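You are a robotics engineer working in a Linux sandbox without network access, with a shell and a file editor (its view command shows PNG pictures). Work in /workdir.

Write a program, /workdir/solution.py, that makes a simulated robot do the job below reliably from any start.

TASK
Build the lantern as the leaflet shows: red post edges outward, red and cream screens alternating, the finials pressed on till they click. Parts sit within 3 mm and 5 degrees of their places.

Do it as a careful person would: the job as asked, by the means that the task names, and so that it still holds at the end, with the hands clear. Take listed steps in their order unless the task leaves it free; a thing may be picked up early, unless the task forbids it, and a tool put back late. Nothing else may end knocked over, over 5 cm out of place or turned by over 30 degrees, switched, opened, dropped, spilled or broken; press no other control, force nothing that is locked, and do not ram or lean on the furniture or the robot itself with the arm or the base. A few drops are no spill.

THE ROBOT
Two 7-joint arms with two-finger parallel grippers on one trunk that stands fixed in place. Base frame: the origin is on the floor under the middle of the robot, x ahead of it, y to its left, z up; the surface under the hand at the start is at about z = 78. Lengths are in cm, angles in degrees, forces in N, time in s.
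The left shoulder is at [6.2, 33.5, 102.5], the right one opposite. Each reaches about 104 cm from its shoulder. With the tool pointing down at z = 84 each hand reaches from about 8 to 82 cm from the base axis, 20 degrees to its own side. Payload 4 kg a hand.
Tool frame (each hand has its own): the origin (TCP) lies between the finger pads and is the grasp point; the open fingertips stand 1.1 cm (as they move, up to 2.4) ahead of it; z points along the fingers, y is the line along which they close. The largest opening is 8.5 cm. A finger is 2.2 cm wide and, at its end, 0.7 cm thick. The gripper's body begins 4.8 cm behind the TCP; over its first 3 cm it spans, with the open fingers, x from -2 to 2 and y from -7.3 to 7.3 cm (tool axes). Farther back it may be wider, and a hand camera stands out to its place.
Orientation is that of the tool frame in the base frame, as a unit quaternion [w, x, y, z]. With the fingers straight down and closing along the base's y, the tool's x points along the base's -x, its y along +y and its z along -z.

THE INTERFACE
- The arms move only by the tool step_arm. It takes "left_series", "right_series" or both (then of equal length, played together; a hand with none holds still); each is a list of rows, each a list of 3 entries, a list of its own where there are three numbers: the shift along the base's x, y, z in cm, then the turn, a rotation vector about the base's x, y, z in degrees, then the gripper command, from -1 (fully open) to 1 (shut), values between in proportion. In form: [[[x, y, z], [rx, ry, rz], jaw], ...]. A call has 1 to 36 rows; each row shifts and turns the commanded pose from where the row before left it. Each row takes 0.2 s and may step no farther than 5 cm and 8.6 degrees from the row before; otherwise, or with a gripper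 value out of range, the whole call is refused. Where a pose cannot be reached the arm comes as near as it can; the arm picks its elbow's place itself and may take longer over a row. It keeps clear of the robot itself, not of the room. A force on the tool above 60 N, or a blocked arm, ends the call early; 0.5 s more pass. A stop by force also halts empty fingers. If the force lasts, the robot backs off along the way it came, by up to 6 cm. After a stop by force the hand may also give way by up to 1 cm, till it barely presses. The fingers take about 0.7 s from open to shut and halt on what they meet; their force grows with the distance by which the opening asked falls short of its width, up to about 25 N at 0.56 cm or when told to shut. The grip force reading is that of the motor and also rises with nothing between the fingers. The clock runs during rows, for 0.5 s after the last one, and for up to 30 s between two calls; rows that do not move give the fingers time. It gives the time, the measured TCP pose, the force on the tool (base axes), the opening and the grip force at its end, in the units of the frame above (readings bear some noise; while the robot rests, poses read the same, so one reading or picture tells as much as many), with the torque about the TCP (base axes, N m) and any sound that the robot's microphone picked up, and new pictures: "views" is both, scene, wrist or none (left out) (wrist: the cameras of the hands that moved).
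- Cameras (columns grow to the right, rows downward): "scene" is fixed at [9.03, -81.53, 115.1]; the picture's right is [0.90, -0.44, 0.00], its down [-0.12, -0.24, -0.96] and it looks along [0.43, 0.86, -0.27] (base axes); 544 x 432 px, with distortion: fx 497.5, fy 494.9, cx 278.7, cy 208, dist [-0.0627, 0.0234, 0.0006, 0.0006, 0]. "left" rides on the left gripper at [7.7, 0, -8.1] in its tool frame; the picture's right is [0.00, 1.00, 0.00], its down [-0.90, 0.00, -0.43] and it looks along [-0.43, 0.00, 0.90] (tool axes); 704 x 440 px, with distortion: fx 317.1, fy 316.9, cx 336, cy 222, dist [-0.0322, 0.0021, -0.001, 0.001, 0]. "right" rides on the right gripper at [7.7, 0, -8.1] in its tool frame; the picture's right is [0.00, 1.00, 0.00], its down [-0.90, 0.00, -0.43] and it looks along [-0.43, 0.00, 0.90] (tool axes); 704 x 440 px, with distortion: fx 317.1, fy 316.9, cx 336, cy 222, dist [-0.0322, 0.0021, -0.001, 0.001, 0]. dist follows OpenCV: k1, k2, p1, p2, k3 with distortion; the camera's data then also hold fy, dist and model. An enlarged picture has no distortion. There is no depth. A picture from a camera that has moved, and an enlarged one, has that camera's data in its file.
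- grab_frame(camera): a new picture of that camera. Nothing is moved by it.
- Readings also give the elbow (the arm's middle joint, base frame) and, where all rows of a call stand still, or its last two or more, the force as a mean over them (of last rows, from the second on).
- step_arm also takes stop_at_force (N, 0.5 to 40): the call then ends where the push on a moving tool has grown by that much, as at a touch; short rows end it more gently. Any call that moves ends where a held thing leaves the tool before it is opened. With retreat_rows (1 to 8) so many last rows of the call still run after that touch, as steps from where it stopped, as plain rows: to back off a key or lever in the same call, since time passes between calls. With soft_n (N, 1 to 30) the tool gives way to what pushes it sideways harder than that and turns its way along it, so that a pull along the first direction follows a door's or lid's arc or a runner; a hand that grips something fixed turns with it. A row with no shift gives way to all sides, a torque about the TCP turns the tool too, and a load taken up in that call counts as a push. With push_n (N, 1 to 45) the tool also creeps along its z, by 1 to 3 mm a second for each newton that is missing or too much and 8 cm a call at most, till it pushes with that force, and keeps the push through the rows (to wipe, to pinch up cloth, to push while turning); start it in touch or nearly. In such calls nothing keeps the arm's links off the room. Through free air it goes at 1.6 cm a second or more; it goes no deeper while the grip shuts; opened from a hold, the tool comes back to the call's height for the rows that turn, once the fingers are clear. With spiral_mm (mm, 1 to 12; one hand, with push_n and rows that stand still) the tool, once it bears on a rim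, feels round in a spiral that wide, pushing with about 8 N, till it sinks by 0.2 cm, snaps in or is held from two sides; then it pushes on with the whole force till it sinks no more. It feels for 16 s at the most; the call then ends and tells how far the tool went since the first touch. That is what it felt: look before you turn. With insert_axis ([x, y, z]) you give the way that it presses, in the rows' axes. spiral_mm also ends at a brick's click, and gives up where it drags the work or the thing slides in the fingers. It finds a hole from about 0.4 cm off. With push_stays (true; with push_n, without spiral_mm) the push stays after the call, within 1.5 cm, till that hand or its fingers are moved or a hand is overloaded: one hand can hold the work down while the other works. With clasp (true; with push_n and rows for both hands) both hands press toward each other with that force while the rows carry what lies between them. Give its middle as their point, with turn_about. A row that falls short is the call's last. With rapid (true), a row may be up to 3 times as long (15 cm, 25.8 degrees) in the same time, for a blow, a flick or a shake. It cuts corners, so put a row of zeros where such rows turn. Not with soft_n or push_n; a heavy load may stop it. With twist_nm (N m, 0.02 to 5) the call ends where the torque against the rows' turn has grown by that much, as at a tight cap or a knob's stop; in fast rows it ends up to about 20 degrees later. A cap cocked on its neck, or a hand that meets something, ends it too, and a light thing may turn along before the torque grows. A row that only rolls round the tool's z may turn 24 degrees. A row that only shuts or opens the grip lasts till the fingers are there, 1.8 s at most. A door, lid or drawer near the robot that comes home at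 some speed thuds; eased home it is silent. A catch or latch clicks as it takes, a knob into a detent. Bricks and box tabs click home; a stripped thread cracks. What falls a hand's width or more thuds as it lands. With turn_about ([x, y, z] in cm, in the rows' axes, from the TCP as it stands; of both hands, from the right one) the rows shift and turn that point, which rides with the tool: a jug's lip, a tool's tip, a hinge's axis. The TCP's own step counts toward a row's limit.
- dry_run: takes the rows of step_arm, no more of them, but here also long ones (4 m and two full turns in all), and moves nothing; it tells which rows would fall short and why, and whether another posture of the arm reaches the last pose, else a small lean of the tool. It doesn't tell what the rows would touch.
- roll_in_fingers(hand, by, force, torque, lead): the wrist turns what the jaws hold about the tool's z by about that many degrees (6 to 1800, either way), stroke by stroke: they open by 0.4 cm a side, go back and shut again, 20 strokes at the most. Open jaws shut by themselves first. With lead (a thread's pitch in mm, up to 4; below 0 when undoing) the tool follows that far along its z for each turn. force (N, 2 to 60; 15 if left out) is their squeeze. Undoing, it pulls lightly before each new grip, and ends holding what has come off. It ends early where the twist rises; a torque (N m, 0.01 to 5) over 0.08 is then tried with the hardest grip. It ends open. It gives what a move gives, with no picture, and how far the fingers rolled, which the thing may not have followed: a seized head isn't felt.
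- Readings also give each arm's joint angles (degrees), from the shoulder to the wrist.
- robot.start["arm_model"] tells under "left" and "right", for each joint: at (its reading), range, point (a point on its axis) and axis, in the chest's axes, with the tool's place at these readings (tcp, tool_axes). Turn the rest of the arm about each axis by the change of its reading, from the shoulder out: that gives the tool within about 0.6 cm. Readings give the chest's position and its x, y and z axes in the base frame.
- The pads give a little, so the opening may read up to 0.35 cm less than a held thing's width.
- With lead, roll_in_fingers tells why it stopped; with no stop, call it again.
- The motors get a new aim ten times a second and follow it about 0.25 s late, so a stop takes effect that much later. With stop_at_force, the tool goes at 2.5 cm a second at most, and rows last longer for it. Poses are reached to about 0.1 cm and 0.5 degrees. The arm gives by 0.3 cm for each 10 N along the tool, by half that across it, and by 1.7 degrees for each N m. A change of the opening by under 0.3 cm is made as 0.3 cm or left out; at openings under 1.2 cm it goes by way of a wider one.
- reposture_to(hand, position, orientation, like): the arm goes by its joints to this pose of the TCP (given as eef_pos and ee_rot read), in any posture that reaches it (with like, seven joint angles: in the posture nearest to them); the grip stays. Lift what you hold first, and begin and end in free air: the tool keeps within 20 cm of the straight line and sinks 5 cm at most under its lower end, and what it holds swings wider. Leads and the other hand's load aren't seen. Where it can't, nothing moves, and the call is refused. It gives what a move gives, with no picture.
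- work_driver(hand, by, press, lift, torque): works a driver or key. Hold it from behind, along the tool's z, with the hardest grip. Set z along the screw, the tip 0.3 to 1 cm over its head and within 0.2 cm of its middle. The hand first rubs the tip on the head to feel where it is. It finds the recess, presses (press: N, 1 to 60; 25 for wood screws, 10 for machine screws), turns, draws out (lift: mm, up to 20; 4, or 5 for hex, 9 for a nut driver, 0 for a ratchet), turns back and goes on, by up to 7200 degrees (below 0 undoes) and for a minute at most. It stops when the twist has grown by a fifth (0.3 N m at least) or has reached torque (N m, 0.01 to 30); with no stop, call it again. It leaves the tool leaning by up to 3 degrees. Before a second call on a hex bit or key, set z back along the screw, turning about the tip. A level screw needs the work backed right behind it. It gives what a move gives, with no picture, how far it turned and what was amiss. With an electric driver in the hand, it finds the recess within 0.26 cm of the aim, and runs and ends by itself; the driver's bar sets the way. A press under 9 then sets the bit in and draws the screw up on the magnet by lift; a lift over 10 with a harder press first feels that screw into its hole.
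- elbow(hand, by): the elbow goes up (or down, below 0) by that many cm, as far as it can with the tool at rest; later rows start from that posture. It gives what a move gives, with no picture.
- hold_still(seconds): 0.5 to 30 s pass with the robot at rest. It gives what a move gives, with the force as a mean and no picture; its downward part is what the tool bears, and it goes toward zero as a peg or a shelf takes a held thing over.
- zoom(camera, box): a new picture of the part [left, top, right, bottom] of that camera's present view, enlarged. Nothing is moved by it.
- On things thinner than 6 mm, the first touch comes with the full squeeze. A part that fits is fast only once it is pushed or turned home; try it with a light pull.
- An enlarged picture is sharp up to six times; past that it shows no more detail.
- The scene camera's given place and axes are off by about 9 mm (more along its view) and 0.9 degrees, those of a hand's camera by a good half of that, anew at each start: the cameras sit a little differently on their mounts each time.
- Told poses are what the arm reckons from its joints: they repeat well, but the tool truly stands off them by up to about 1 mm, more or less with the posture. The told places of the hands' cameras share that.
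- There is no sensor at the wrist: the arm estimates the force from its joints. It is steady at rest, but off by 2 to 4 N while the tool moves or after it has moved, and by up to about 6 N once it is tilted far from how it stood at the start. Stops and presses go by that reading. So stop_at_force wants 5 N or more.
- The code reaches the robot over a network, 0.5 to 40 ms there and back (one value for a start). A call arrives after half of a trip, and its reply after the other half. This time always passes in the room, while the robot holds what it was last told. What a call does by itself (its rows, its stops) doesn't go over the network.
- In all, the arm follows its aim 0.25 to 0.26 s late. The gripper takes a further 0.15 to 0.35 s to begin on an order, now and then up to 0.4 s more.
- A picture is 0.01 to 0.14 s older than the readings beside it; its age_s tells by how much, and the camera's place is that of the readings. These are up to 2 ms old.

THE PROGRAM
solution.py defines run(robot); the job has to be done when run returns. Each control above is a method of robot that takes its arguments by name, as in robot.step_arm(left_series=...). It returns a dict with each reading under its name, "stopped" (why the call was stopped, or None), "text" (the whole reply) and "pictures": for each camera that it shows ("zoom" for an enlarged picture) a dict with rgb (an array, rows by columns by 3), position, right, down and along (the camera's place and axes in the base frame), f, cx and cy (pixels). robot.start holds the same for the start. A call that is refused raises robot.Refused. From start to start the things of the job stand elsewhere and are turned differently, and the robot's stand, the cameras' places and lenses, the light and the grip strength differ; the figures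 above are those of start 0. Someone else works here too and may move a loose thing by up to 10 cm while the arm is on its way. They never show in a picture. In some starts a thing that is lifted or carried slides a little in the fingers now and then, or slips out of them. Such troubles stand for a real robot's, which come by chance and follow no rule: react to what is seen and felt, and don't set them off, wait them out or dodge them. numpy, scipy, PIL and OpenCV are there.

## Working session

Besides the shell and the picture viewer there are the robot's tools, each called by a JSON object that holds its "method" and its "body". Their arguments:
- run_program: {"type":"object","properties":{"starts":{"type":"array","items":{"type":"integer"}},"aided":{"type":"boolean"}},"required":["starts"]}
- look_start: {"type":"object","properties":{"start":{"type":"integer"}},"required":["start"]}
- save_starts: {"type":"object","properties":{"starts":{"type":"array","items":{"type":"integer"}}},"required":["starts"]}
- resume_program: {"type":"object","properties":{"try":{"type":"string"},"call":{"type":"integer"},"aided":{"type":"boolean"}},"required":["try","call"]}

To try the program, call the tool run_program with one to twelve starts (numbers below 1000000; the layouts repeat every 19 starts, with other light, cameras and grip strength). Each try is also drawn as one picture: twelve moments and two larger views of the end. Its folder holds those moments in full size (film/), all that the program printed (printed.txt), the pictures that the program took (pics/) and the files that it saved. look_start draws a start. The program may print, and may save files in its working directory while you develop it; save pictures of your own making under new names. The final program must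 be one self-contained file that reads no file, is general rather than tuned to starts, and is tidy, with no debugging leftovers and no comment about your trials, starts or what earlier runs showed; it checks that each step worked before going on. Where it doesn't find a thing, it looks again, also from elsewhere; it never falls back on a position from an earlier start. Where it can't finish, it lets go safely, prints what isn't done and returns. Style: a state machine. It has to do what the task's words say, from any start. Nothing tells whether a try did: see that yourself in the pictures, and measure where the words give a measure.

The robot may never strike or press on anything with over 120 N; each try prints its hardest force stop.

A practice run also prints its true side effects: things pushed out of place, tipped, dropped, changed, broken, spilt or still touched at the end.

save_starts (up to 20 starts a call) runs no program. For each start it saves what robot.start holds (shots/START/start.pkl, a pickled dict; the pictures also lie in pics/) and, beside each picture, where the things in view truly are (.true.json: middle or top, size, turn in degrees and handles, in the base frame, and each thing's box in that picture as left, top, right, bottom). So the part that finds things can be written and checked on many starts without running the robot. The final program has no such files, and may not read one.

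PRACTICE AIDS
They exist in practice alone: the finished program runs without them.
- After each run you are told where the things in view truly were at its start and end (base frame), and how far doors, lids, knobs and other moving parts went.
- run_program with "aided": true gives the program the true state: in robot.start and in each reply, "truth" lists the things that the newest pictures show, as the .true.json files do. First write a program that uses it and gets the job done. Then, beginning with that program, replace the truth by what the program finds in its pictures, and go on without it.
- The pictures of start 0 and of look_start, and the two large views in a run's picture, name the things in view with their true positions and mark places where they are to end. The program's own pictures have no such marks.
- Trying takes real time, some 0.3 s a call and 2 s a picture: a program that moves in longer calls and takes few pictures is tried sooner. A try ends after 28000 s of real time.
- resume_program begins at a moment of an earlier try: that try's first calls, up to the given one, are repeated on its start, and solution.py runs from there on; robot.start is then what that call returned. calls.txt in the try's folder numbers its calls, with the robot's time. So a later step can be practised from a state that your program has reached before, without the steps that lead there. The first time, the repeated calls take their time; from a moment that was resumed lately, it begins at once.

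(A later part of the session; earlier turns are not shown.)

```bash
cd /workdir && cat src/c_vision.py src/d_arm.py
```

```text
# -------------------------------------------------------------------------------- vision

class View:
    """A picture of a hand camera, with the hand's pose and the correction of the mount."""

    def __init__(self, picture, tool, opening, lens, mount):
        self.rgb = np.float32(picture["rgb"])
        self.smooth = cv2.GaussianBlur(self.rgb, (0, 0), 0.8)
        self.size = vec(self.rgb.shape[1], self.rgb.shape[0])
        self.focal = vec(picture["f"], picture.get("fy", picture["f"]))
        self.centre = vec(picture["cx"], picture["cy"]) - 0.5
        self.dist = np.array(picture.get("dist", np.zeros(5)), float)
        left, _, right = np.linalg.svd(np.column_stack([picture[k] for k in ("right", "down", "along")]))
        self.told = Pose(tool @ lens, left @ right)
        self.tool = tool
        self.fingers = [Thing(fingers_shape(opening), tool)]
        self.remount(mount)

    def remount(self, mount):
        self.camera = self.tool @ mount @ self.tool.inv() @ self.told
        self.eye = self.camera.p

    def of_hand(self, mount):
        """The same view in the tool's frame, for looking at the fingers themselves."""
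        view = copy.copy(self)
        view.told, view.tool, view.fingers = self.tool.inv() @ self.told, Pose(), []
        view.remount(mount)
        return view

    def project(self, points):
        local = self.camera.inv() @ points
        depth = np.maximum(local[..., 2], 0.5)
        x, y = np.clip(local[..., 0] / depth, -2, 2), np.clip(local[..., 1] / depth, -2, 2)
        k1, k2, p1, p2, k3 = self.dist
        r2 = x * x + y * y
        gain = 1 + r2 * (k1 + r2 * (k2 + r2 * k3))
        bent = np.stack([x * gain + 2 * p1 * x * y + p2 * (r2 + 2 * x * x),
                         y * gain + p1 * (r2 + 2 * y * y) + 2 * p2 * x * y], -1)
        return np.where(local[..., 2:] > 0.5, bent * self.focal + self.centre, -1e4)

    def contains(self, pixels, margin=2.0):
        return np.all((pixels > margin) & (pixels < self.size - 1 - margin), axis=-1)

    def shows(self, points, others=()):
        """Which points are in the picture and not behind the fingers or the other things."""
        seen = self.contains(self.project(points))
        for other in [*self.fingers, *others]:
            seen &= ~other.hides(points, self.eye, 0.08 if other in self.fingers else -0.03)
        return seen

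    def sample(self, pixels, image=None):
        grid = np.float32(pixels).reshape(len(pixels), -1, 2)
        image = self.smooth if image is None else image
        values = cv2.remap(image, grid, None, cv2.INTER_LINEAR, borderMode=cv2.BORDER_REPLICATE)
        return values.reshape(*pixels.shape[:-1], 3)

    def colours(self, points, others=()):
        """The colours at those of the points that it shows."""
        points = points[self.shows(points, others)]
        return self.sample(self.project(points)) if len(points) else np.zeros((0, 3))

    def scale(self, point):
        """Pixels to the cm at that point."""
        return self.focal[0] / norm(point - self.eye)


def exposed_like(rgb, model):
    """The picture with the levels of another that shows the same."""
    own, wanted = (np.percentile(each, (3, 25, 50, 75, 97)) for each in (rgb, model))
    return np.interp(rgb, [0, *own, 255], [0, *wanted, 255])


class Trace:
    """The colour steps across a thing's visible edges in one view."""

    def __init__(self, thing, view, others, reach):
        scale = view.scale(thing.middle)
        eye = thing.pose.inv() @ view.eye
        points, tangents = thing.shape.outline(eye, max(3.0 / scale, 0.08))
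        points, tangents = thing.pose @ points, tangents @ thing.pose.R.T
        seen = view.shows(points, others)
        if thing.shape is not FINIAL:
            seen &= ~thing.hides(points, view.eye, -0.03)
        points, tangents = points[seen], tangents[seen]
        self.view, self.points, self.scale = view, points, scale
        if not len(points):
            return
        pixels = view.project(points)
        along = unit(view.project(points + 0.01 * tangents) - pixels)
        self.pixels, self.normals = pixels, along[:, ::-1] * [1, -1]
        self.rates = np.stack([((view.project(points + 0.01 * e) - pixels) * self.normals).sum(1)
                               for e in np.eye(3)], 1) / 0.01
        self.half = int(np.clip(reach * scale, 4, 120))
        offsets = np.arange(-self.half - 1, self.half + 2)
        line = pixels[:, None] + offsets[:, None] * self.normals[:, None]
        colours = sum(view.sample(line + shift * along[:, None]) for shift in (-1.2, 0, 1.2)) / 3
        self.steps = norm(colours[:, 2:] - colours[:, :-2])
        self.contrast = self.steps / (6 + 0.04 * colours[:, 1:-1].mean(-1))
        self.evidence = self.contrast ** 2 / (1 + self.contrast ** 2)
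        self.peaks = np.zeros_like(self.steps, bool)
        self.peaks[:, 1:-1] = (self.steps[:, 1:-1] > self.steps[:, :-2]) & (self.steps[:, 1:-1] >= self.steps[:, 2:])

    def jacobian(self, frame, pivot):
        """Pixels across the edges for each cm and degree of motion in that frame."""
        lever = np.cross(self.points - pivot, self.rates)
        return np.hstack([self.rates @ frame, np.radians(lever @ frame)])

    def nearest(self, spread):
        """For each point, the offset of the likeliest edge and the trust in it."""
        offsets = np.arange(-self.half, self.half + 1)
        liking = self.peaks * self.evidence * np.exp(-0.5 * (offsets / spread) ** 2)
        best = np.clip(liking.argmax(1), 1, len(offsets) - 2)
        rows = np.arange(len(best))
        before, at, after = (self.steps[rows, best + k] for k in (-1, 0, 1))
        fine = np.clip(0.5 * (before - after) / np.minimum(before - 2 * at + after, -1e-6), -0.5, 0.5)
        return offsets[best] + fine, self.evidence[rows, best] * self.peaks[rows, best]


def traces_of(thing, views, others, reach):
    traces = [Trace(thing, view, others, reach) for view in views]
    return [trace for trace in traces if len(trace.points) >= 6]


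def agreement(thing, views, others=()):
    """The share of its visible outline along which the pictures show an edge."""
    hits = []
    for trace in traces_of(thing, views, others, 0):
        tolerance = max(1.0, 0.04 * trace.scale)
        offsets, trust = trace.nearest(tolerance)
        hits.append(trust * (np.abs(offsets) < 1.3 * tolerance))
    return float(np.concatenate(hits).mean()) if hits else 0.0


class Fit:
    """Moves a thing onto its edges in the views.

    slack is how far it may be off: three shifts and three turns in the frame, by default its own.
    """

    def __init__(self, thing, views, slack, others=(), frame=None):
        self.thing, self.views, self.others = thing, views, others
        self.slack = np.maximum(np.array(slack, float), 1e-4)
        self.start, self.frame, self.step = thing.pose, frame or thing.pose, np.zeros(6)
        radius = norm(thing.corners - self.frame.p).max()
        self.reach = self.slack[:3].max() + radius * math.radians(self.slack[3:].max())
        self.random = np.random.default_rng(0)
        self.score = 0.0

    def advance(self, step):
        self.step = self.step + step
        self.thing = self.thing.at(self.start.nudged(self.step, self.frame))

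    def jacobian(self, trace):
        return trace.jacobian(self.frame.R, self.frame @ self.step[:3])

    def search(self, share):
        """Takes the best of many poses within that share of the slack."""
        tries = self.random.normal(size=(1500, 6)) * self.slack * share
        tries[0] = 0
        merit, count = np.zeros(len(tries)), 0
        for trace in traces_of(self.thing, self.views, self.others, 2.5 * self.reach * share):
            blur = max(0.7, 0.12 * self.reach * share * trace.scale)
            ridge = ndimage.maximum_filter1d(trace.evidence * trace.peaks, int(blur) | 1, axis=1)
            ridge = ndimage.gaussian_filter1d(ridge, blur / 2 + 0.4, axis=1)
            some = np.arange(0, len(ridge), 1 + len(ridge) // 250)
            columns = np.rint(self.jacobian(trace)[some] @ tries.T).astype(int) + trace.half
            merit += ridge[some[:, None], np.clip(columns, 0, 2 * trace.half)].sum(0)
            count += len(some)
        merit = merit / max(count, 1) - 0.003 * (((self.step + tries) / self.slack) ** 2).sum(1)
        self.advance(tries[merit.argmax()])
        self.score = merit.max()
        return self

    def polish(self):
        """Narrows the search, then settles by least squares; the score is the agreement."""
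        self.search(0.45).search(0.2)
        for spread in (0.15, 0.1, 0.06, 0.04, 0.04):
            system, pull = np.diag(self.slack ** -2.0), -self.step / self.slack ** 2
            for trace in traces_of(self.thing, self.views, self.others, 3 * spread):
                offsets, weights = weighted_offsets(trace, spread)
                jacobian = self.jacobian(trace)
                system += jacobian.T @ (weights[:, None] * jacobian)
                pull += jacobian.T @ (weights * offsets)
            self.advance(np.linalg.solve(system, pull))
        self.score = agreement(self.thing, self.views, self.others)
        return self


def best_fit(fits, keep=3):
    """Of several first guesses, the thing that agrees best with the views, and its agreement."""
    hopeful = sorted((each.search(1.0) for each in fits), key=lambda each: -each.score)[:keep]
    best = max((each.polish() for each in hopeful), key=lambda each: each.score)
    return best.thing, best.score


def fit(thing, views, slack, others=(), frame=None):
    return best_fit([Fit(thing, views, slack, others, frame)])


def slides(sideways, down=(0,)):
    """A grid of ways in which a part may slide between the pads, as steps in the pads' frame."""
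    return np.array([(x, 0, z, 0, 0, 0) for x in sideways for z in down], float)


def oddness(sideways):
    """What speaks against so much of a slide before any picture is seen."""
    return 0.1 * (1 - np.exp(-0.5 * (sideways / 0.14) ** 2)) + 0.1 * sideways ** 2


def slide_merits(thing, blurs, others, pads, steps):
    """How well the views, each good to its blur, show a held part after each of the steps.

    Only edges that such steps shift count, strong ones most, and each view has about the same
    say however few of them it shows.
    """
    merits = np.zeros(len(steps))
    reach = 0.3 + np.abs(steps).max(0)[:3] @ [1, 0, 0.5]
    for trace in traces_of(thing, list(blurs), others, reach):
        jacobian = trace.jacobian(pads.R, pads.p)
        weights = np.minimum(norm(jacobian * [2, 0, 2, 0, 12, 0]) / trace.scale, 1) ** 2
        some = np.flatnonzero(weights > 0.05)
        some = some[::1 + len(some) // 120]
        if len(some):
            blur = max(1.0, blurs[trace.view] * trace.scale)
            bell = -0.5 * (np.arange(-int(2.5 * blur), int(2.5 * blur) + 1) / blur) ** 2
            strength = (trace.peaks * trace.contrast ** 2 / (9 + trace.contrast ** 2))[some]
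            ridge = np.exp(ndimage.grey_dilation(np.log(strength + 1e-4), structure=bell[None], mode="constant", cval=-9))
            columns = np.clip(np.rint(jacobian[some] @ steps.T).astype(int) + trace.half, 0, 2 * trace.half)
            merits += weights[some] @ np.take_along_axis(ridge, columns, 1) / (weights[some].sum() + 3)
    return merits


def find_slip(thing, blurs, others, pads, falls, deepest):
    """Where a held part has slid to, and how far down that is.

    falls are the likely ones, each with what speaks against it.  Any other fall has to show
    much better than all of those.
    """
    local = slides(np.arange(-0.9, 0.91, 0.05), np.arange(-0.5, 0.49, 0.1))
    finds = []
    for middle in np.arange(-0.5, deepest + 0.6):
        anchor, down = thing.pose.shifted(middle * pads.axis), middle + local[:, 2]
        merits = slide_merits(thing.at(anchor), blurs, others, pads, local) - oddness(local[:, 0])
        finds.append((merits.max() - 0.14, anchor.nudged(local[merits.argmax()], pads), down[merits.argmax()]))
        for fall, doubt in falls.items():
            like = np.where(np.abs(down - fall) < 0.6, merits - doubt, -9)
            finds.append((like.max(), thing.pose.shifted(fall * pads.axis), fall))
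    _, pose, fall = max(finds, key=lambda each: each[0])
    return thing.at(pose), fall


def sweep(thing, view, others):
    """Slides and turns an upright thing over the table; gives it at the places where the view
    shows its edges best."""
    cell, count = 0.5, 24
    light = cv2.GaussianBlur(np.log(view.rgb + 12), (0, 0), max(0.8, 0.3 * cell * view.scale(thing.middle)))
    down, right = (slope.mean(-1) for slope in np.gradient(light, axis=(0, 1)))
    slope = np.float32(np.stack([right, down, 0 * down], -1) / np.hypot(np.hypot(right, down), 0.03)[..., None])
    shifts = np.array([(x, y, 0) for x, y in itertools.product(cell * np.arange(-count, count + 1), repeat=2)])
    yaws, scores = np.arange(-30, 30, 3), []
    for yaw in yaws:
        turned = thing.at(thing.pose.spun(yaw))
        points, tangents = thing.shape.outline(turned.pose.inv() @ view.eye, 0.6)
        points, tangents = turned.pose @ points, tangents @ turned.pose.R.T
        some = np.flatnonzero(~turned.hides(points, view.eye, -0.03))
        some = some[::1 + len(some) // 220]
        places = points[some] + shifts[:, None]
        pixels = view.project(places)
        along = unit(view.project(places + 0.05 * tangents[some]) - pixels)
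        found = view.sample(pixels, slope)
        across = np.abs(found[..., 0] * along[..., 1] - found[..., 1] * along[..., 0])
        lengthwise = np.abs((found[..., :2] * along).sum(-1))
        scores.append(((across - lengthwise) * view.contains(pixels)).mean(1))
    best = np.max(scores, axis=0).reshape(2 * count + 1, -1)
    peaks = np.flatnonzero(best == ndimage.maximum_filter(best, 3))
    finds = [thing.at(thing.pose.spun(yaws[np.argmax(scores, axis=0)[k]]).shifted(shifts[k]))
             for k in peaks[np.argsort(-best.ravel()[peaks])]]
    return [find for find in finds if all(other.distance(find.pose.p) > 7 for other in others)][:6]


def weighted_offsets(trace, spread):
    """Offsets to the nearest edges, and weights that discount those beyond the spread."""
    spread = max(1.0, spread * trace.scale)
    offsets, trust = trace.nearest(spread)
    noise = max(1.0, 0.04 * trace.scale)
    return offsets, trust / (1 + (offsets / spread) ** 2) ** 2 / noise ** 2 * min(1.0, 40 / len(offsets))


def mount_by_pads(views, mount, rough=False):
    """Shifts the camera's mount so that the open pads show where they are; None if they don't show."""
    own = [view.of_hand(mount) for view in views]
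    lattice = np.array(list(itertools.product(range(-4, 5), repeat=3)))
    starts = 0.5 * lattice[norm(lattice / [2.4, 2.4, 4.2]) <= rough] @ own[0].camera.R.T
    slack = vec(1, 1, 1, 0, 0, 0) * (0.2 if rough else 0.06)
    pads, score = best_fit([Fit(Thing(PADS, Pose(start)), own, slack) for start in starts], 5)
< truncated lines 296-517 >
...   def held(self):
        return self.load.at(self.pose @ self.load.pose)

    def balls(self, gap=None):
        if self.load:
            return np.vstack([hand_balls(self.width), self.load.balls])
        return hand_balls(max(self.gap, gap or 0))

    # kinematics

    def joints(self, poses):
        """The joint angles with the elbow on top, and the wrist's distance from the shoulder."""
        def angle(a, b, about):
            return np.degrees(np.arctan2((np.cross(a, b) * about).sum(-1), (a * b).sum(-1)))

        axes = np.array([pose.R for pose in poses])
        fingers = axes[:, :, 2]
        to_wrist = np.array([pose.p for pose in poses]) - WRIST * fingers - self.shoulder
        line, span = unit(to_wrist), np.clip(norm(to_wrist), 12, 73.4)[:, None]
        hinge = unit(np.cross(UP, line))
        foot = (UPPER_ARM ** 2 - FOREARM ** 2 + span ** 2) / (2 * span)
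        upper = unit(foot * line + np.sqrt(UPPER_ARM ** 2 - foot ** 2) * np.cross(line, hinge))
        fore = unit(span * line - UPPER_ARM * upper)
        bend = unit(np.cross(fore, fingers))
        angles = np.column_stack([-np.degrees(np.arctan2(line[:, 1], line[:, 0])), angle(UP, upper, hinge),
                                  0 * line[:, 0], angle(upper, fore, hinge), angle(hinge, bend, fore),
                                  angle(fore, fingers, bend), angle(bend, -axes[:, :, 1], fingers)])
        angles[:, ::2] *= self.sign
        return angles, norm(to_wrist)

    def strain(self, poses, moving=False):
        """0 for easy poses, 1 at the edge of what the arm can do.  A way is followed from
        the present joint angles on, so that no wrist joint is wound past its end."""
        angles, span = self.joints(poses)
        rolls = angles[:, [4, 6]]
        if moving:
            rolls = np.unwrap(rolls, period=360, axis=0)
            rolls += 360 * np.round((np.array(self.read("joint angles"))[[4, 6]] - rolls[0]) / 360)
        wrists = np.array([pose.p - WRIST * pose.axis for pose in poses])
        apart = norm(wrists[:, :2] - self.shoulder[:2] * [1, -1])
        shares = [(APART + 6 - apart) / 6, (NEAREST + 5 - span) / 5, (span - FARTHEST + 7) / 7,
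                  (np.abs(rolls[:, 0]) - 115) / 40, (45 - angles[:, 5]) / 25, (angles[:, 5] - 104) / 11,
                  (np.abs(rolls[:, 1]) - 125) / 70]
        return np.maximum(np.max(shares, axis=0), 0)

    def within_reach(self, pose):
        """The pose, leaned outward if it is too far or shifted outward if it is too near."""
        to_wrist = pose.p - WRIST * pose.axis - self.shoulder
        if norm(to_wrist) > FARTHEST - 1:
            outward = pose.p - self.shoulder
            cosine = (outward @ outward + WRIST ** 2 - (FARTHEST - 1) ** 2) / (2 * norm(outward) * WRIST)
            lean = angle_between(pose.axis, outward) - math.degrees(math.acos(min(cosine, 1)))
            return pose.turned(turn(unit(np.cross(pose.axis, outward)) * lean), pose.p)
        level = norm(to_wrist[:2])
        least = math.sqrt(max((NEAREST + 2) ** 2 - to_wrist[2] ** 2, 15 ** 2))
        return pose.shifted(np.r_[to_wrist[:2], 0] / level * max(least - level, 0))

    # motion

    def rows(self, start, poses):
        """Rows through the poses, as finely as the arm takes them, and the pose where they end."""
        rows, jaw = [], float(np.clip(1 - 2 * self.gap / OPEN, -1, 1))
        for pose in poses:
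            shift, spin = (pose.p - start.p).round(2), rotvec_of(pose.R @ start.R.T).round(1)
            start = Pose(start.p + shift, turn(spin) @ start.R)
            rows.append([shift.tolist(), spin.tolist(), jaw])
        return rows, start

    def follow(self, poses, **options):
        """Goes through the poses, a row each; tells whether something stopped it."""
        if norm(poses[0].p - self.aim.p) > ROW_SHIFT or poses[0].angle_to(self.aim) > ROW_TURN:
            poses = paced(self.aim, poses[:1]) + poses[1:]
        for first in range(0, len(poses), ROWS):
            rows, end = self.rows(self.aim, poses[first:first + ROWS])
            held = self.load and self.held
            stopped = self.rig.call("step_arm", **{f"{self.side}_series": rows}, **options)["stopped"]
            far, pressing = norm(end.p - self.pose.p) > 0.25, norm(self.read("wrist_force")) > 3
            self.aim = blend(self.pose, end)[0](0 if stopped else 0.85 if not far else 1 if pressing else 0.5)
            self.check_load(held)
            if stopped:
                return True
        return False

    def check_load(self, held):
        if self.load and self.read("opening") < min(0.6 * self.width, 0.4):
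            self.dropped, self.load = held, None
            raise Setback("the part slipped out of the fingers")

    def arrive(self, rows):
        goal = rows[-1]
        for _ in range(2):
            if self.follow(rows):
                raise Setback(f"the {self.side} hand was stopped on its way")
            if norm(self.pose.p - goal.p) < 0.8 and self.pose.angle_to(goal) < 4:
                return
            if norm(self.read("wrist_force")) > 10 or norm(self.pose.p - goal.p) > 3:
                break
            self.aim, rows = self.pose, rows_through(self.pose, [leg(self.pose, goal)])
        raise Setback(f"the {self.side} hand fell short")

    def move(self, *goals):
        """Short straight moves through room known to be free."""
        self.arrive(rows_through(self.pose, [leg(a, b) for a, b in zip([self.pose, *goals], goals)]))

    def feel(self, goal, force, careful=(0.0, 1.0), pace=0.2):
        """Goes straight toward the goal till it meets that force, in rows of that pace over its
        first and last stretch; gives the distance left."""
        start = self.aim if norm(self.aim.p - self.pose.p) < 0.25 else self.pose
        at, length = blend(start, goal)[0], max(norm(goal.p - start.p), 1e-3)
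        marks = [0.0]
        while marks[-1] < length:
            fast = min(1.0, length - careful[1] - marks[-1]) if marks[-1] >= careful[0] else 0
            marks.append(marks[-1] + max(pace, fast))
        self.follow([at(min(mark / length, 1)) for mark in marks[1:]], stop_at_force=force)
        return float((goal.p - self.pose.p) @ (goal.p - start.p)) / length

    def set_gap(self, gap):
        """Moves the fingers alone; gives the opening they come to."""
        if norm(self.aim.p - self.pose.p) > 0.25:
            self.follow([self.pose])
        self.gap = min(gap, OPEN)
        self.follow([self.aim])
        return self.read("opening")

    def let_go(self, gap):
        self.load = None
        self.set_gap(gap)

    def ways(self, goal, balls, obstacles):
        """Ways to the goal that keep clear of the obstacles, lowest first, as lists of legs.

        A part that could hang lower in the fingers is given room for that too.
        """
        start, sag = self.pose, self.grasp.sag if self.load else 0
        sagged = np.vstack([balls, self.load.at(self.load.pose.backed(sag)).balls]) if sag else balls
        room = np.minimum(clearance(balls, [start, goal], obstacles), MARGIN) - 0.2
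        ease = max(1.0, *(self.strain([start, goal]) + 0.05))
        for rise, way_round in itertools.product((None, 0, 3, 6, 9, 13, 17, 22, 28)[bool(sag):], (0, 1)):
            if rise is None:
                legs = [leg(start, goal, way_round)]
                from_ends = np.array([[norm(pose.p - end.p) for end in (start, goal)] for pose in legs[0]])
                needs = [np.minimum((room + 0.3 * from_ends).min(1), MARGIN - 0.2)]
            else:
                height = max(start.p[2], goal.p[2]) + rise
                corners = [start, start.raised(height - start.p[2]), goal.raised(height - goal.p[2]), goal]
                legs = [leg(a, b, way) for a, b, way in zip(corners, corners[1:], (0, way_round, 0))]
                needs = [min(room[0], 0.6), MARGIN - 0.2, min(room[1], 0.6)]
            legs = [[self.within_reach(pose) for pose in poses] for poses in legs]
            legs[-1][-1] = goal
            strain = self.strain([start] + sum(legs, []), moving=True)
            if strain[1:].max() <= max(ease, strain[0] + 0.05) and all(
                    np.all(clearance(body, poses, obstacles) >= need)
                    for body, poses, need in zip((balls, sagged, balls), legs, needs)):
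                yield legs

    def travel(self, goal, obstacles, gap=None):
        """Goes to the goal round the obstacles, bringing empty fingers to that opening."""
        if norm(goal.p - self.pose.p) < 0.15 and goal.angle_to(self.pose) < 0.6 and gap in (None, self.gap):
            return
        for attempt in range(2):
            for legs in itertools.islice(self.ways(goal, self.balls(gap), obstacles), 3):
                rows = rows_through(self.pose, legs)
                if self.can_follow(rows):
                    self.gap = self.gap if gap is None else gap
                    self.arrive(rows)
                    return
            if attempt == 0:
                self.unwind(obstacles)
        raise Setback(f"the {self.side} arm finds no way there")

    def can_follow(self, poses):
        stride = math.ceil(len(poses) / ROWS)
        rows = self.rows(self.pose, poses[::-stride][::-1])[0]
        return "fall short" not in self.rig.call("dry_run", **{f"{self.side}_series": rows})["text"]

    def is_wound(self):
        """Whether the elbow has wandered far from the top."""
        actual = np.array(self.read("joint angles"))
        plain = self.joints([self.pose])[0][0]
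        return abs(actual[2]) > 110 or np.abs(wrap(actual - plain)[4:]).max() > 22

    def unwind(self, obstacles):
        """Rises into free air and takes the posture with the elbow on top; where that is refused,
        does it at the resting place, where the upper arm stands upright."""
        for rise in range(0, 40, 4):
            high = self.within_reach(self.pose.raised(rise))
            if clearance(self.balls(), [high], obstacles, 12)[0] >= 10:
                break
        if rise:
            self.move(high)
        upright = self.within_reach(Pose(high.p, swing(high.axis, -UP) @ high.R))
        try:
            self.reposture(upright)
        except Setback:
            resting = Pose([*self.rest.p[:2], max(high.p[2], self.rest.p[2])], upright.R)
            self.follow(paced(self.pose, [self.within_reach(pose) for pose in leg(self.pose, resting)]))
            self.reposture(resting)

    def reposture(self, pose):
        goals = [pose.turned(turn([0, 0, yaw]), pose.p) for yaw in (0, 30, -30, 60, -60)]
        held = self.load and self.held
        for goal in sorted(goals, key=lambda each: round(self.strain([each])[0], 1)):
            x, y, z, w = Rotation.from_matrix(goal.R).as_quat().tolist()
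            with contextlib.suppress(Setback):
                self.rig.call("reposture_to", hand=self.side, position=goal.p.tolist(), orientation=[w, x, y, z],
                              like=self.joints([goal])[0][0].tolist())
                break
        else:
            raise Setback(f"the {self.side} arm can't change its posture")
        self.aim = self.pose
        self.check_load(held)

    # camera

    def view_of(self, picture):
        return View(picture, self.pose, self.read("opening"), self.lens, self.mount)

    def look(self):
        self.latest = self.view_of(self.rig.call("grab_frame", camera=self.side)["pictures"][self.side])
        return self.latest

    def gauge(self, views, rough=False):
        """Corrects the camera's place on the hand by how the open pads show in the views."""
        mount = mount_by_pads(views, Pose() if rough else self.mount, rough)
        if mount is None:
            raise Setback(f"the {self.side} camera does not show its fingers clearly")
        self.mount = mount
        for view in views:
            view.remount(mount)

    def zoom(self, point, size):
        """An enlarged picture, size cm high, round the point."""
        moved = self.latest is None or norm(self.latest.tool.p - self.pose.p) > 0.1
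        whole = self.look() if moved or self.latest.tool.angle_to(self.pose) > 0.3 else self.latest
        high = np.clip(size * whole.scale(point), whole.size[1] / 6, whole.size[1])
        half = whole.size * high / whole.size[1] / 2
        centre = np.clip(whole.project(point), half, whole.size - half)
        left, top, right, bottom = box = [int(value) for value in np.r_[centre - half, centre + half]]
        picture = self.rig.call("zoom", camera=self.side, box=box)["pictures"]["zoom"]
        return self.view_of({**picture, "rgb": exposed_like(picture["rgb"], whole.rgb[top:bottom, left:right])})

    def see_load(self, taken, views, aside, others, falls):
        """Measures how the part has slid in the fingers since it was taken; gives its fall.

        The hand's own views show a slide sideways; a fall is judged only with views from aside.
        """
        closing = self.pose.R[:, 1]
        level = unit(np.cross(UP, closing))
        pads = Pose(self.pose @ [0, 0, fingertip(self.width) - 1], np.column_stack([level, closing, np.cross(level, closing)]))
        held, others = taken.at(self.pose @ taken.pose), [*others, Thing(fingers_shape(self.width), self.pose)]
        blurs = {**dict.fromkeys(views, 0.06), **dict.fromkeys(aside, 0.13)}
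        if aside:
            held, fall = find_slip(held, blurs, others, pads, falls, self.grasp.sag)
        else:
            fall = min(falls, key=falls.get)
            held = held.at(held.pose.shifted(fall * pads.axis))
        if fall < 0.7:
            blurs = dict.fromkeys(views, 0.06)
        steps = slides(np.arange(-0.95, 0.96, 0.05))
        step = steps[np.argmax(slide_merits(held, blurs, others, pads, steps) - oddness(steps[:, 0]))]
        held = fit(held.at(held.pose.nudged(step, pads)), views, (0.015, 0.05, 0.015, 0.2, 0.05, 0.5), others, pads)[0]
        steps = slides(np.arange(-0.12, 0.125, 0.01))
        merits = slide_merits(held, dict.fromkeys(views, 0.025), others, pads, steps)
        self.load = held.at(self.pose.inv() @ held.pose.nudged(steps[np.argmax(merits - 3 * steps[:, 0] ** 2)], pads))
        return fall

    def sees(self, pose, points, others):
        """The share of the points that the camera would show from that pose of the tool."""
        eye, blocks = pose @ self.lens, [Thing(fingers_shape(self.width if self.load else self.gap), pose), *others]
        if self.load:
            blocks.append(self.load.at(pose @ self.load.pose))
        seen = unit(points - eye) @ (pose.R @ self.gaze) > math.cos(math.radians(32))
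        for thing in blocks:
            seen &= ~thing.hides(points, eye, 0.1 if thing not in others else -0.05)
        return seen.mean()

    def facing(self, point, distance, yaw, tilt):
        """The tool's pose with the camera that far from the point and looking at it."""
        axes = tool_axes(yaw, tilt)
        return Pose(point - axes @ (distance * self.gaze + self.lens), axes)
```

```bash
cd /workdir && sed -n 288,399p src/c_vision.py; sed -n 1,122p src/d_arm.py
```

```text
def mount_by_pads(views, mount, rough=False):
    """Shifts the camera's mount so that the open pads show where they are; None if they don't show."""
    own = [view.of_hand(mount) for view in views]
    lattice = np.array(list(itertools.product(range(-4, 5), repeat=3)))
    starts = 0.5 * lattice[norm(lattice / [2.4, 2.4, 4.2]) <= rough] @ own[0].camera.R.T
    slack = vec(1, 1, 1, 0, 0, 0) * (0.2 if rough else 0.06)
    pads, score = best_fit([Fit(Thing(PADS, Pose(start)), own, slack) for start in starts], 5)
    return pads.pose.inv() @ mount if score > 0.6 else None


def mount_by_target(thing, views, others, mount):
    """Turns the camera's mount about the pads so that views from several sides agree on one flat thing.

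    The thing is first fitted in each view alone; those fits lead the joint one to the right edges.
    """
    slack = vec(2, 2, 0.1, 0.02, 0.02, 5, 0.01, 0.005, 0.01, 0.5, 0.5, 0.5)
    start, first, step = thing.pose, mount, np.zeros(12)
    pads = Pose(Thing(PADS, Pose()).middle)
    alone = {view: view.camera.inv() @ fit(thing, [view], (0.6, 0.6, 0.3, 0.5, 0.5, 1.2), others)[0].pose
             for view in views}
    for stage, spread in enumerate((1.0, 0.4, 0.2, 0.1, 0.1, 0.06, 0.04, 0.04)):
        system, pull = np.diag(slack ** -2.0), -step / slack ** 2
        for trace in traces_of(thing, views, others, 3 * spread):
            view = trace.view
            if stage < 4:
                pixels = view.project(view.camera @ alone[view] @ thing.pose.inv() @ trace.points)
                offsets = ((pixels - trace.pixels) * trace.normals).sum(1)
                weights = 40 / len(offsets) / (1 + (offsets / (spread * trace.scale)) ** 2) ** 2
            else:
                offsets, weights = weighted_offsets(trace, spread)
            jacobian = np.hstack([trace.jacobian(thing.pose.R, thing.pose.p),
                                  -trace.jacobian(view.tool.R, view.tool @ pads.p)])
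            system += jacobian.T @ (weights[:, None] * jacobian)
            pull += jacobian.T @ (weights * offsets)
        step = step + np.linalg.solve(system, pull)
        thing, mount = thing.at(start.nudged(step[:6], start)), first.nudged(step[6:], pads)
        for view in views:
            view.remount(mount)
    return thing, mount


def at_height(eye, points, height):
    """Where the sight lines through the points come to that height."""
    return eye + (points - eye) * (height - eye[2]) / (points[..., 2:] - eye[2])


class Plan:
    """A view redrawn from straight above, true for things at one height."""

    def __init__(self, view, height, low, high, cell, others=()):
        self.low, self.cell, self.height, self.eye = np.array(low, float), cell, height, view.eye
        x, y = np.meshgrid(np.arange(low[0], high[0], cell), np.arange(low[1], high[1], cell))
        points = np.stack([x, y, np.full_like(x, height)], -1)
        self.points = points.reshape(-1, 3)
        self.valid = view.shows(self.points, others).reshape(x.shape)
        blur = max(0.6, 0.4 * cell * view.scale(points.mean((0, 1))))
        self.rgb = view.sample(view.project(points), cv2.GaussianBlur(view.rgb, (0, 0), blur))

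    def point(self, row, column):
        return np.r_[self.low + self.cell * vec(column, row), self.height]

    def behind(self, thing):
        """The cells whose sight lines meet the thing before the table."""
        return thing.hides(at_height(self.eye, self.points, TABLE_Z), self.eye, 0.1).reshape(self.valid.shape)

    def cover(self, thing):
        """The cells that the first of a thing's round surfaces covers."""
        mask = np.zeros(self.valid.shape, np.uint8)
        for cone in cones(thing.shape.profiles[0][0]):
            cells = (at_height(self.eye, thing.pose @ cone, self.height)[:, :2] - self.low) / self.cell
            cv2.fillConvexPoly(mask, cv2.convexHull(np.int32(np.rint(16 * cells))), 255, cv2.LINE_AA, 4)
        return np.clip(np.float32(mask) / 127.5 - 1, 0, 1)

    def overlap(self, thing, likeness, reach):
        """Slides a round thing by up to so many cells over a map of what looks like it; gives it
        where it covers that best and leaves least of it over around itself, and how well."""
        inside = self.cover(thing)
        around = cv2.dilate(inside, cv2.getStructuringElement(cv2.MORPH_ELLIPSE, (11, 11))) - inside

        def under(values, mask):
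            return cv2.matchTemplate(np.pad(np.float32(values * self.valid), reach), mask, cv2.TM_CCORR)

        score = under(likeness, inside) / (np.maximum(under(1, inside), 0.7 * inside.sum()) + under(likeness, around))
        row, column = np.unravel_index(score.argmax(), score.shape)
        return thing.at(thing.pose.shifted(self.cell * vec(column - reach, row - reach, 0))), float(score.max())

    def match(self, loops, yaws):
        """The best flat pose for outlines that are light on their left, and its score."""
        light = cv2.GaussianBlur(np.log(self.rgb[..., 1] + 12), (0, 0), 0.7)
        slope = np.stack(np.gradient(light)[::-1], -1)
        slope *= (ndimage.binary_erosion(self.valid, iterations=2) / np.hypot(norm(slope), 0.07))[..., None]
        points, normals = [], []
        for corners in loops:
            for a, b in zip(corners, np.roll(corners, -1, 0)):
                count = max(2, round(norm(b - a) / self.cell))
                points.append(a + np.outer((np.arange(count) + 0.5) / count, b - a))
                normals.append(np.tile(unit(b - a)[::-1] * [-1, 1], (count, 1)))
        points, normals = np.vstack(points), np.vstack(normals)
        half = int(norm(points).max() / self.cell) + 2
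        best = (-1.0, None)
        for yaw in yaws:
            cells = np.rint(placed(points, yaw) / self.cell).astype(int) + half
            kernel = np.zeros((2 * half + 1, 2 * half + 1, 2))
            np.add.at(kernel, (cells[:, 1], cells[:, 0]), placed(normals, yaw) / len(points))
            score = sum(cv2.filter2D(np.float64(slope[..., k]), -1, kernel[..., k], borderType=cv2.BORDER_CONSTANT)
                        for k in (0, 1))
            if score.max() > best[0]:
                best = (score.max(), Pose.flat(self.point(*np.unravel_index(score.argmax(), score.shape)), yaw))
        return best[1], best[0]


# ---------------------------------------------------------------------------------- arms

UPPER_ARM, FOREARM, WRIST = 42.1, 31.4, 30.95
NEAREST, FARTHEST = 26.0, 73.0      # the wrist from the shoulder
APART = 21.0                        # the wrist from the other arm's column
MARGIN = 2.0                        # room left round things on the way
ROW_SHIFT, ROW_TURN, ROWS = 4.5, 8.2, 36


class Setback(Exception):
    """Something did not go as planned."""


class Rig:
    """The robot and its newest readings."""

    def __init__(self, robot):
        self.robot, self.reading, self.clicks = robot, robot.start, 0

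    def call(self, name, **arguments):
        try:
            reply = getattr(self.robot, name)(**arguments)
        except self.robot.Refused as refusal:
            raise Setback(f"{name} was refused: {refusal}") from refusal
        if "left_eef_pos" in reply:
            self.reading = reply
        heard = [line for line in reply["text"].splitlines() if "heard" in line]
        self.clicks += any("snap" in line or "click" in line for line in heard)
        return reply


def blend(start, goal, way_round=0):
    """The poses from start to goal, as a function of the share of the way.

    The fingers' direction swings the short way; the roll about them may go the long way round.
    """
    def parts(pose):
        swung = swing(-UP, pose.axis)
        return rotvec_of(swung), azimuth(swung.T @ -pose.R[:, 0])

    (swing0, yaw0), (swing1, yaw1) = parts(start), parts(goal)
    roll = wrap(yaw1 - yaw0)
    roll -= way_round * math.copysign(360, roll)

    def at(share):
        axes = turn(swing0 + share * (swing1 - swing0)) @ tool_axes(yaw0 + share * roll)
        return Pose(start.p + share * (goal.p - start.p), axes)

    return at, math.hypot(roll, norm(swing1 - swing0))


def leg(start, goal, way_round=0, stride=2.0):
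    """Poses from start (left out) to goal, near enough together to be checked."""
    at, angle = blend(start, goal, way_round)
    count = max(1, math.ceil(norm(goal.p - start.p) / stride), math.ceil(angle / 7.5))
    return [at((k + 1) / count) for k in range(count)]


def paced(start, poses):
    """The same way as rows the arm can take, easing in and out."""
    poses = [start] + poses
    lengths = [max(norm(b.p - a.p) / ROW_SHIFT, a.angle_to(b) / ROW_TURN, 1e-6) for a, b in zip(poses, poses[1:])]
    marks = np.r_[0, np.cumsum(lengths)]
    for count in itertools.count(1):
        speeds = np.minimum(1, 0.4 * np.minimum(np.arange(count) + 1, count - np.arange(count)))
        if speeds.sum() >= marks[-1]:
            break
    rows = []
    for mark in np.cumsum(speeds) / speeds.sum() * marks[-1]:
        k = min(np.searchsorted(marks, mark), len(lengths)) - 1
        rows.append(blend(poses[k], poses[k + 1])[0]((mark - marks[k]) / lengths[k]))
    return rows


def rows_through(start, legs):
    """Rows along the legs, with a row of rest at each corner."""
    rows = []
    for poses in legs:
        last = rows[-1] if rows else start
        if len(poses) > 1 or norm(poses[0].p - last.p) > 0.03 or last.angle_to(poses[0]) > 0.2:
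            rows += paced(last, poses) + poses[-1:]
    return rows or legs[-1]


class Arm:
    """One arm with its gripper and camera."""

    def __init__(self, rig, side):
        self.rig, self.side = rig, side
        self.sign = 1 if side == "left" else -1
        start = rig.reading
        chest = Pose(start["chest position"], np.transpose(start["chest axes"]))
        column, shoulder = start["arm_model"][side]["point"][:2]
        self.shoulder = chest @ [column[0], column[1], shoulder[2]]
        picture = start["pictures"][side]
        self.lens = self.pose.inv() @ picture["position"]
        self.gaze = self.pose.R.T @ picture["along"]
        self.aim = self.pose        # the pose asked for
        self.mount = Pose()         # correction of the camera's told place
        self.wood = None            # the trays' colour in this camera
        self.gap = OPEN             # the opening asked for
        self.load = None            # the thing held, in the tool frame
        self.grasp = None           # how it was taken
        self.width = 0.0            # the opening on it
        self.dropped = None         # a part that slipped out, as it was last known
        self.latest = None          # the newest whole picture
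        self.rest = Pose(self.shoulder + vec(33, 8 * self.sign, 8), tool_axes(-60 * self.sign + 180))

    def read(self, name):
        return self.rig.reading[f"{self.side}_{name}"]

    @property
    def pose(self):
        w, x, y, z = self.read("ee_rot")
        return Pose(self.read("eef_pos"), Rotation.from_quat([x, y, z, w]).as_matrix())

    @property
    def held(self):
        return self.load.at(self.pose @ self.load.pose)

    def balls(self, gap=None):
        if self.load:
```

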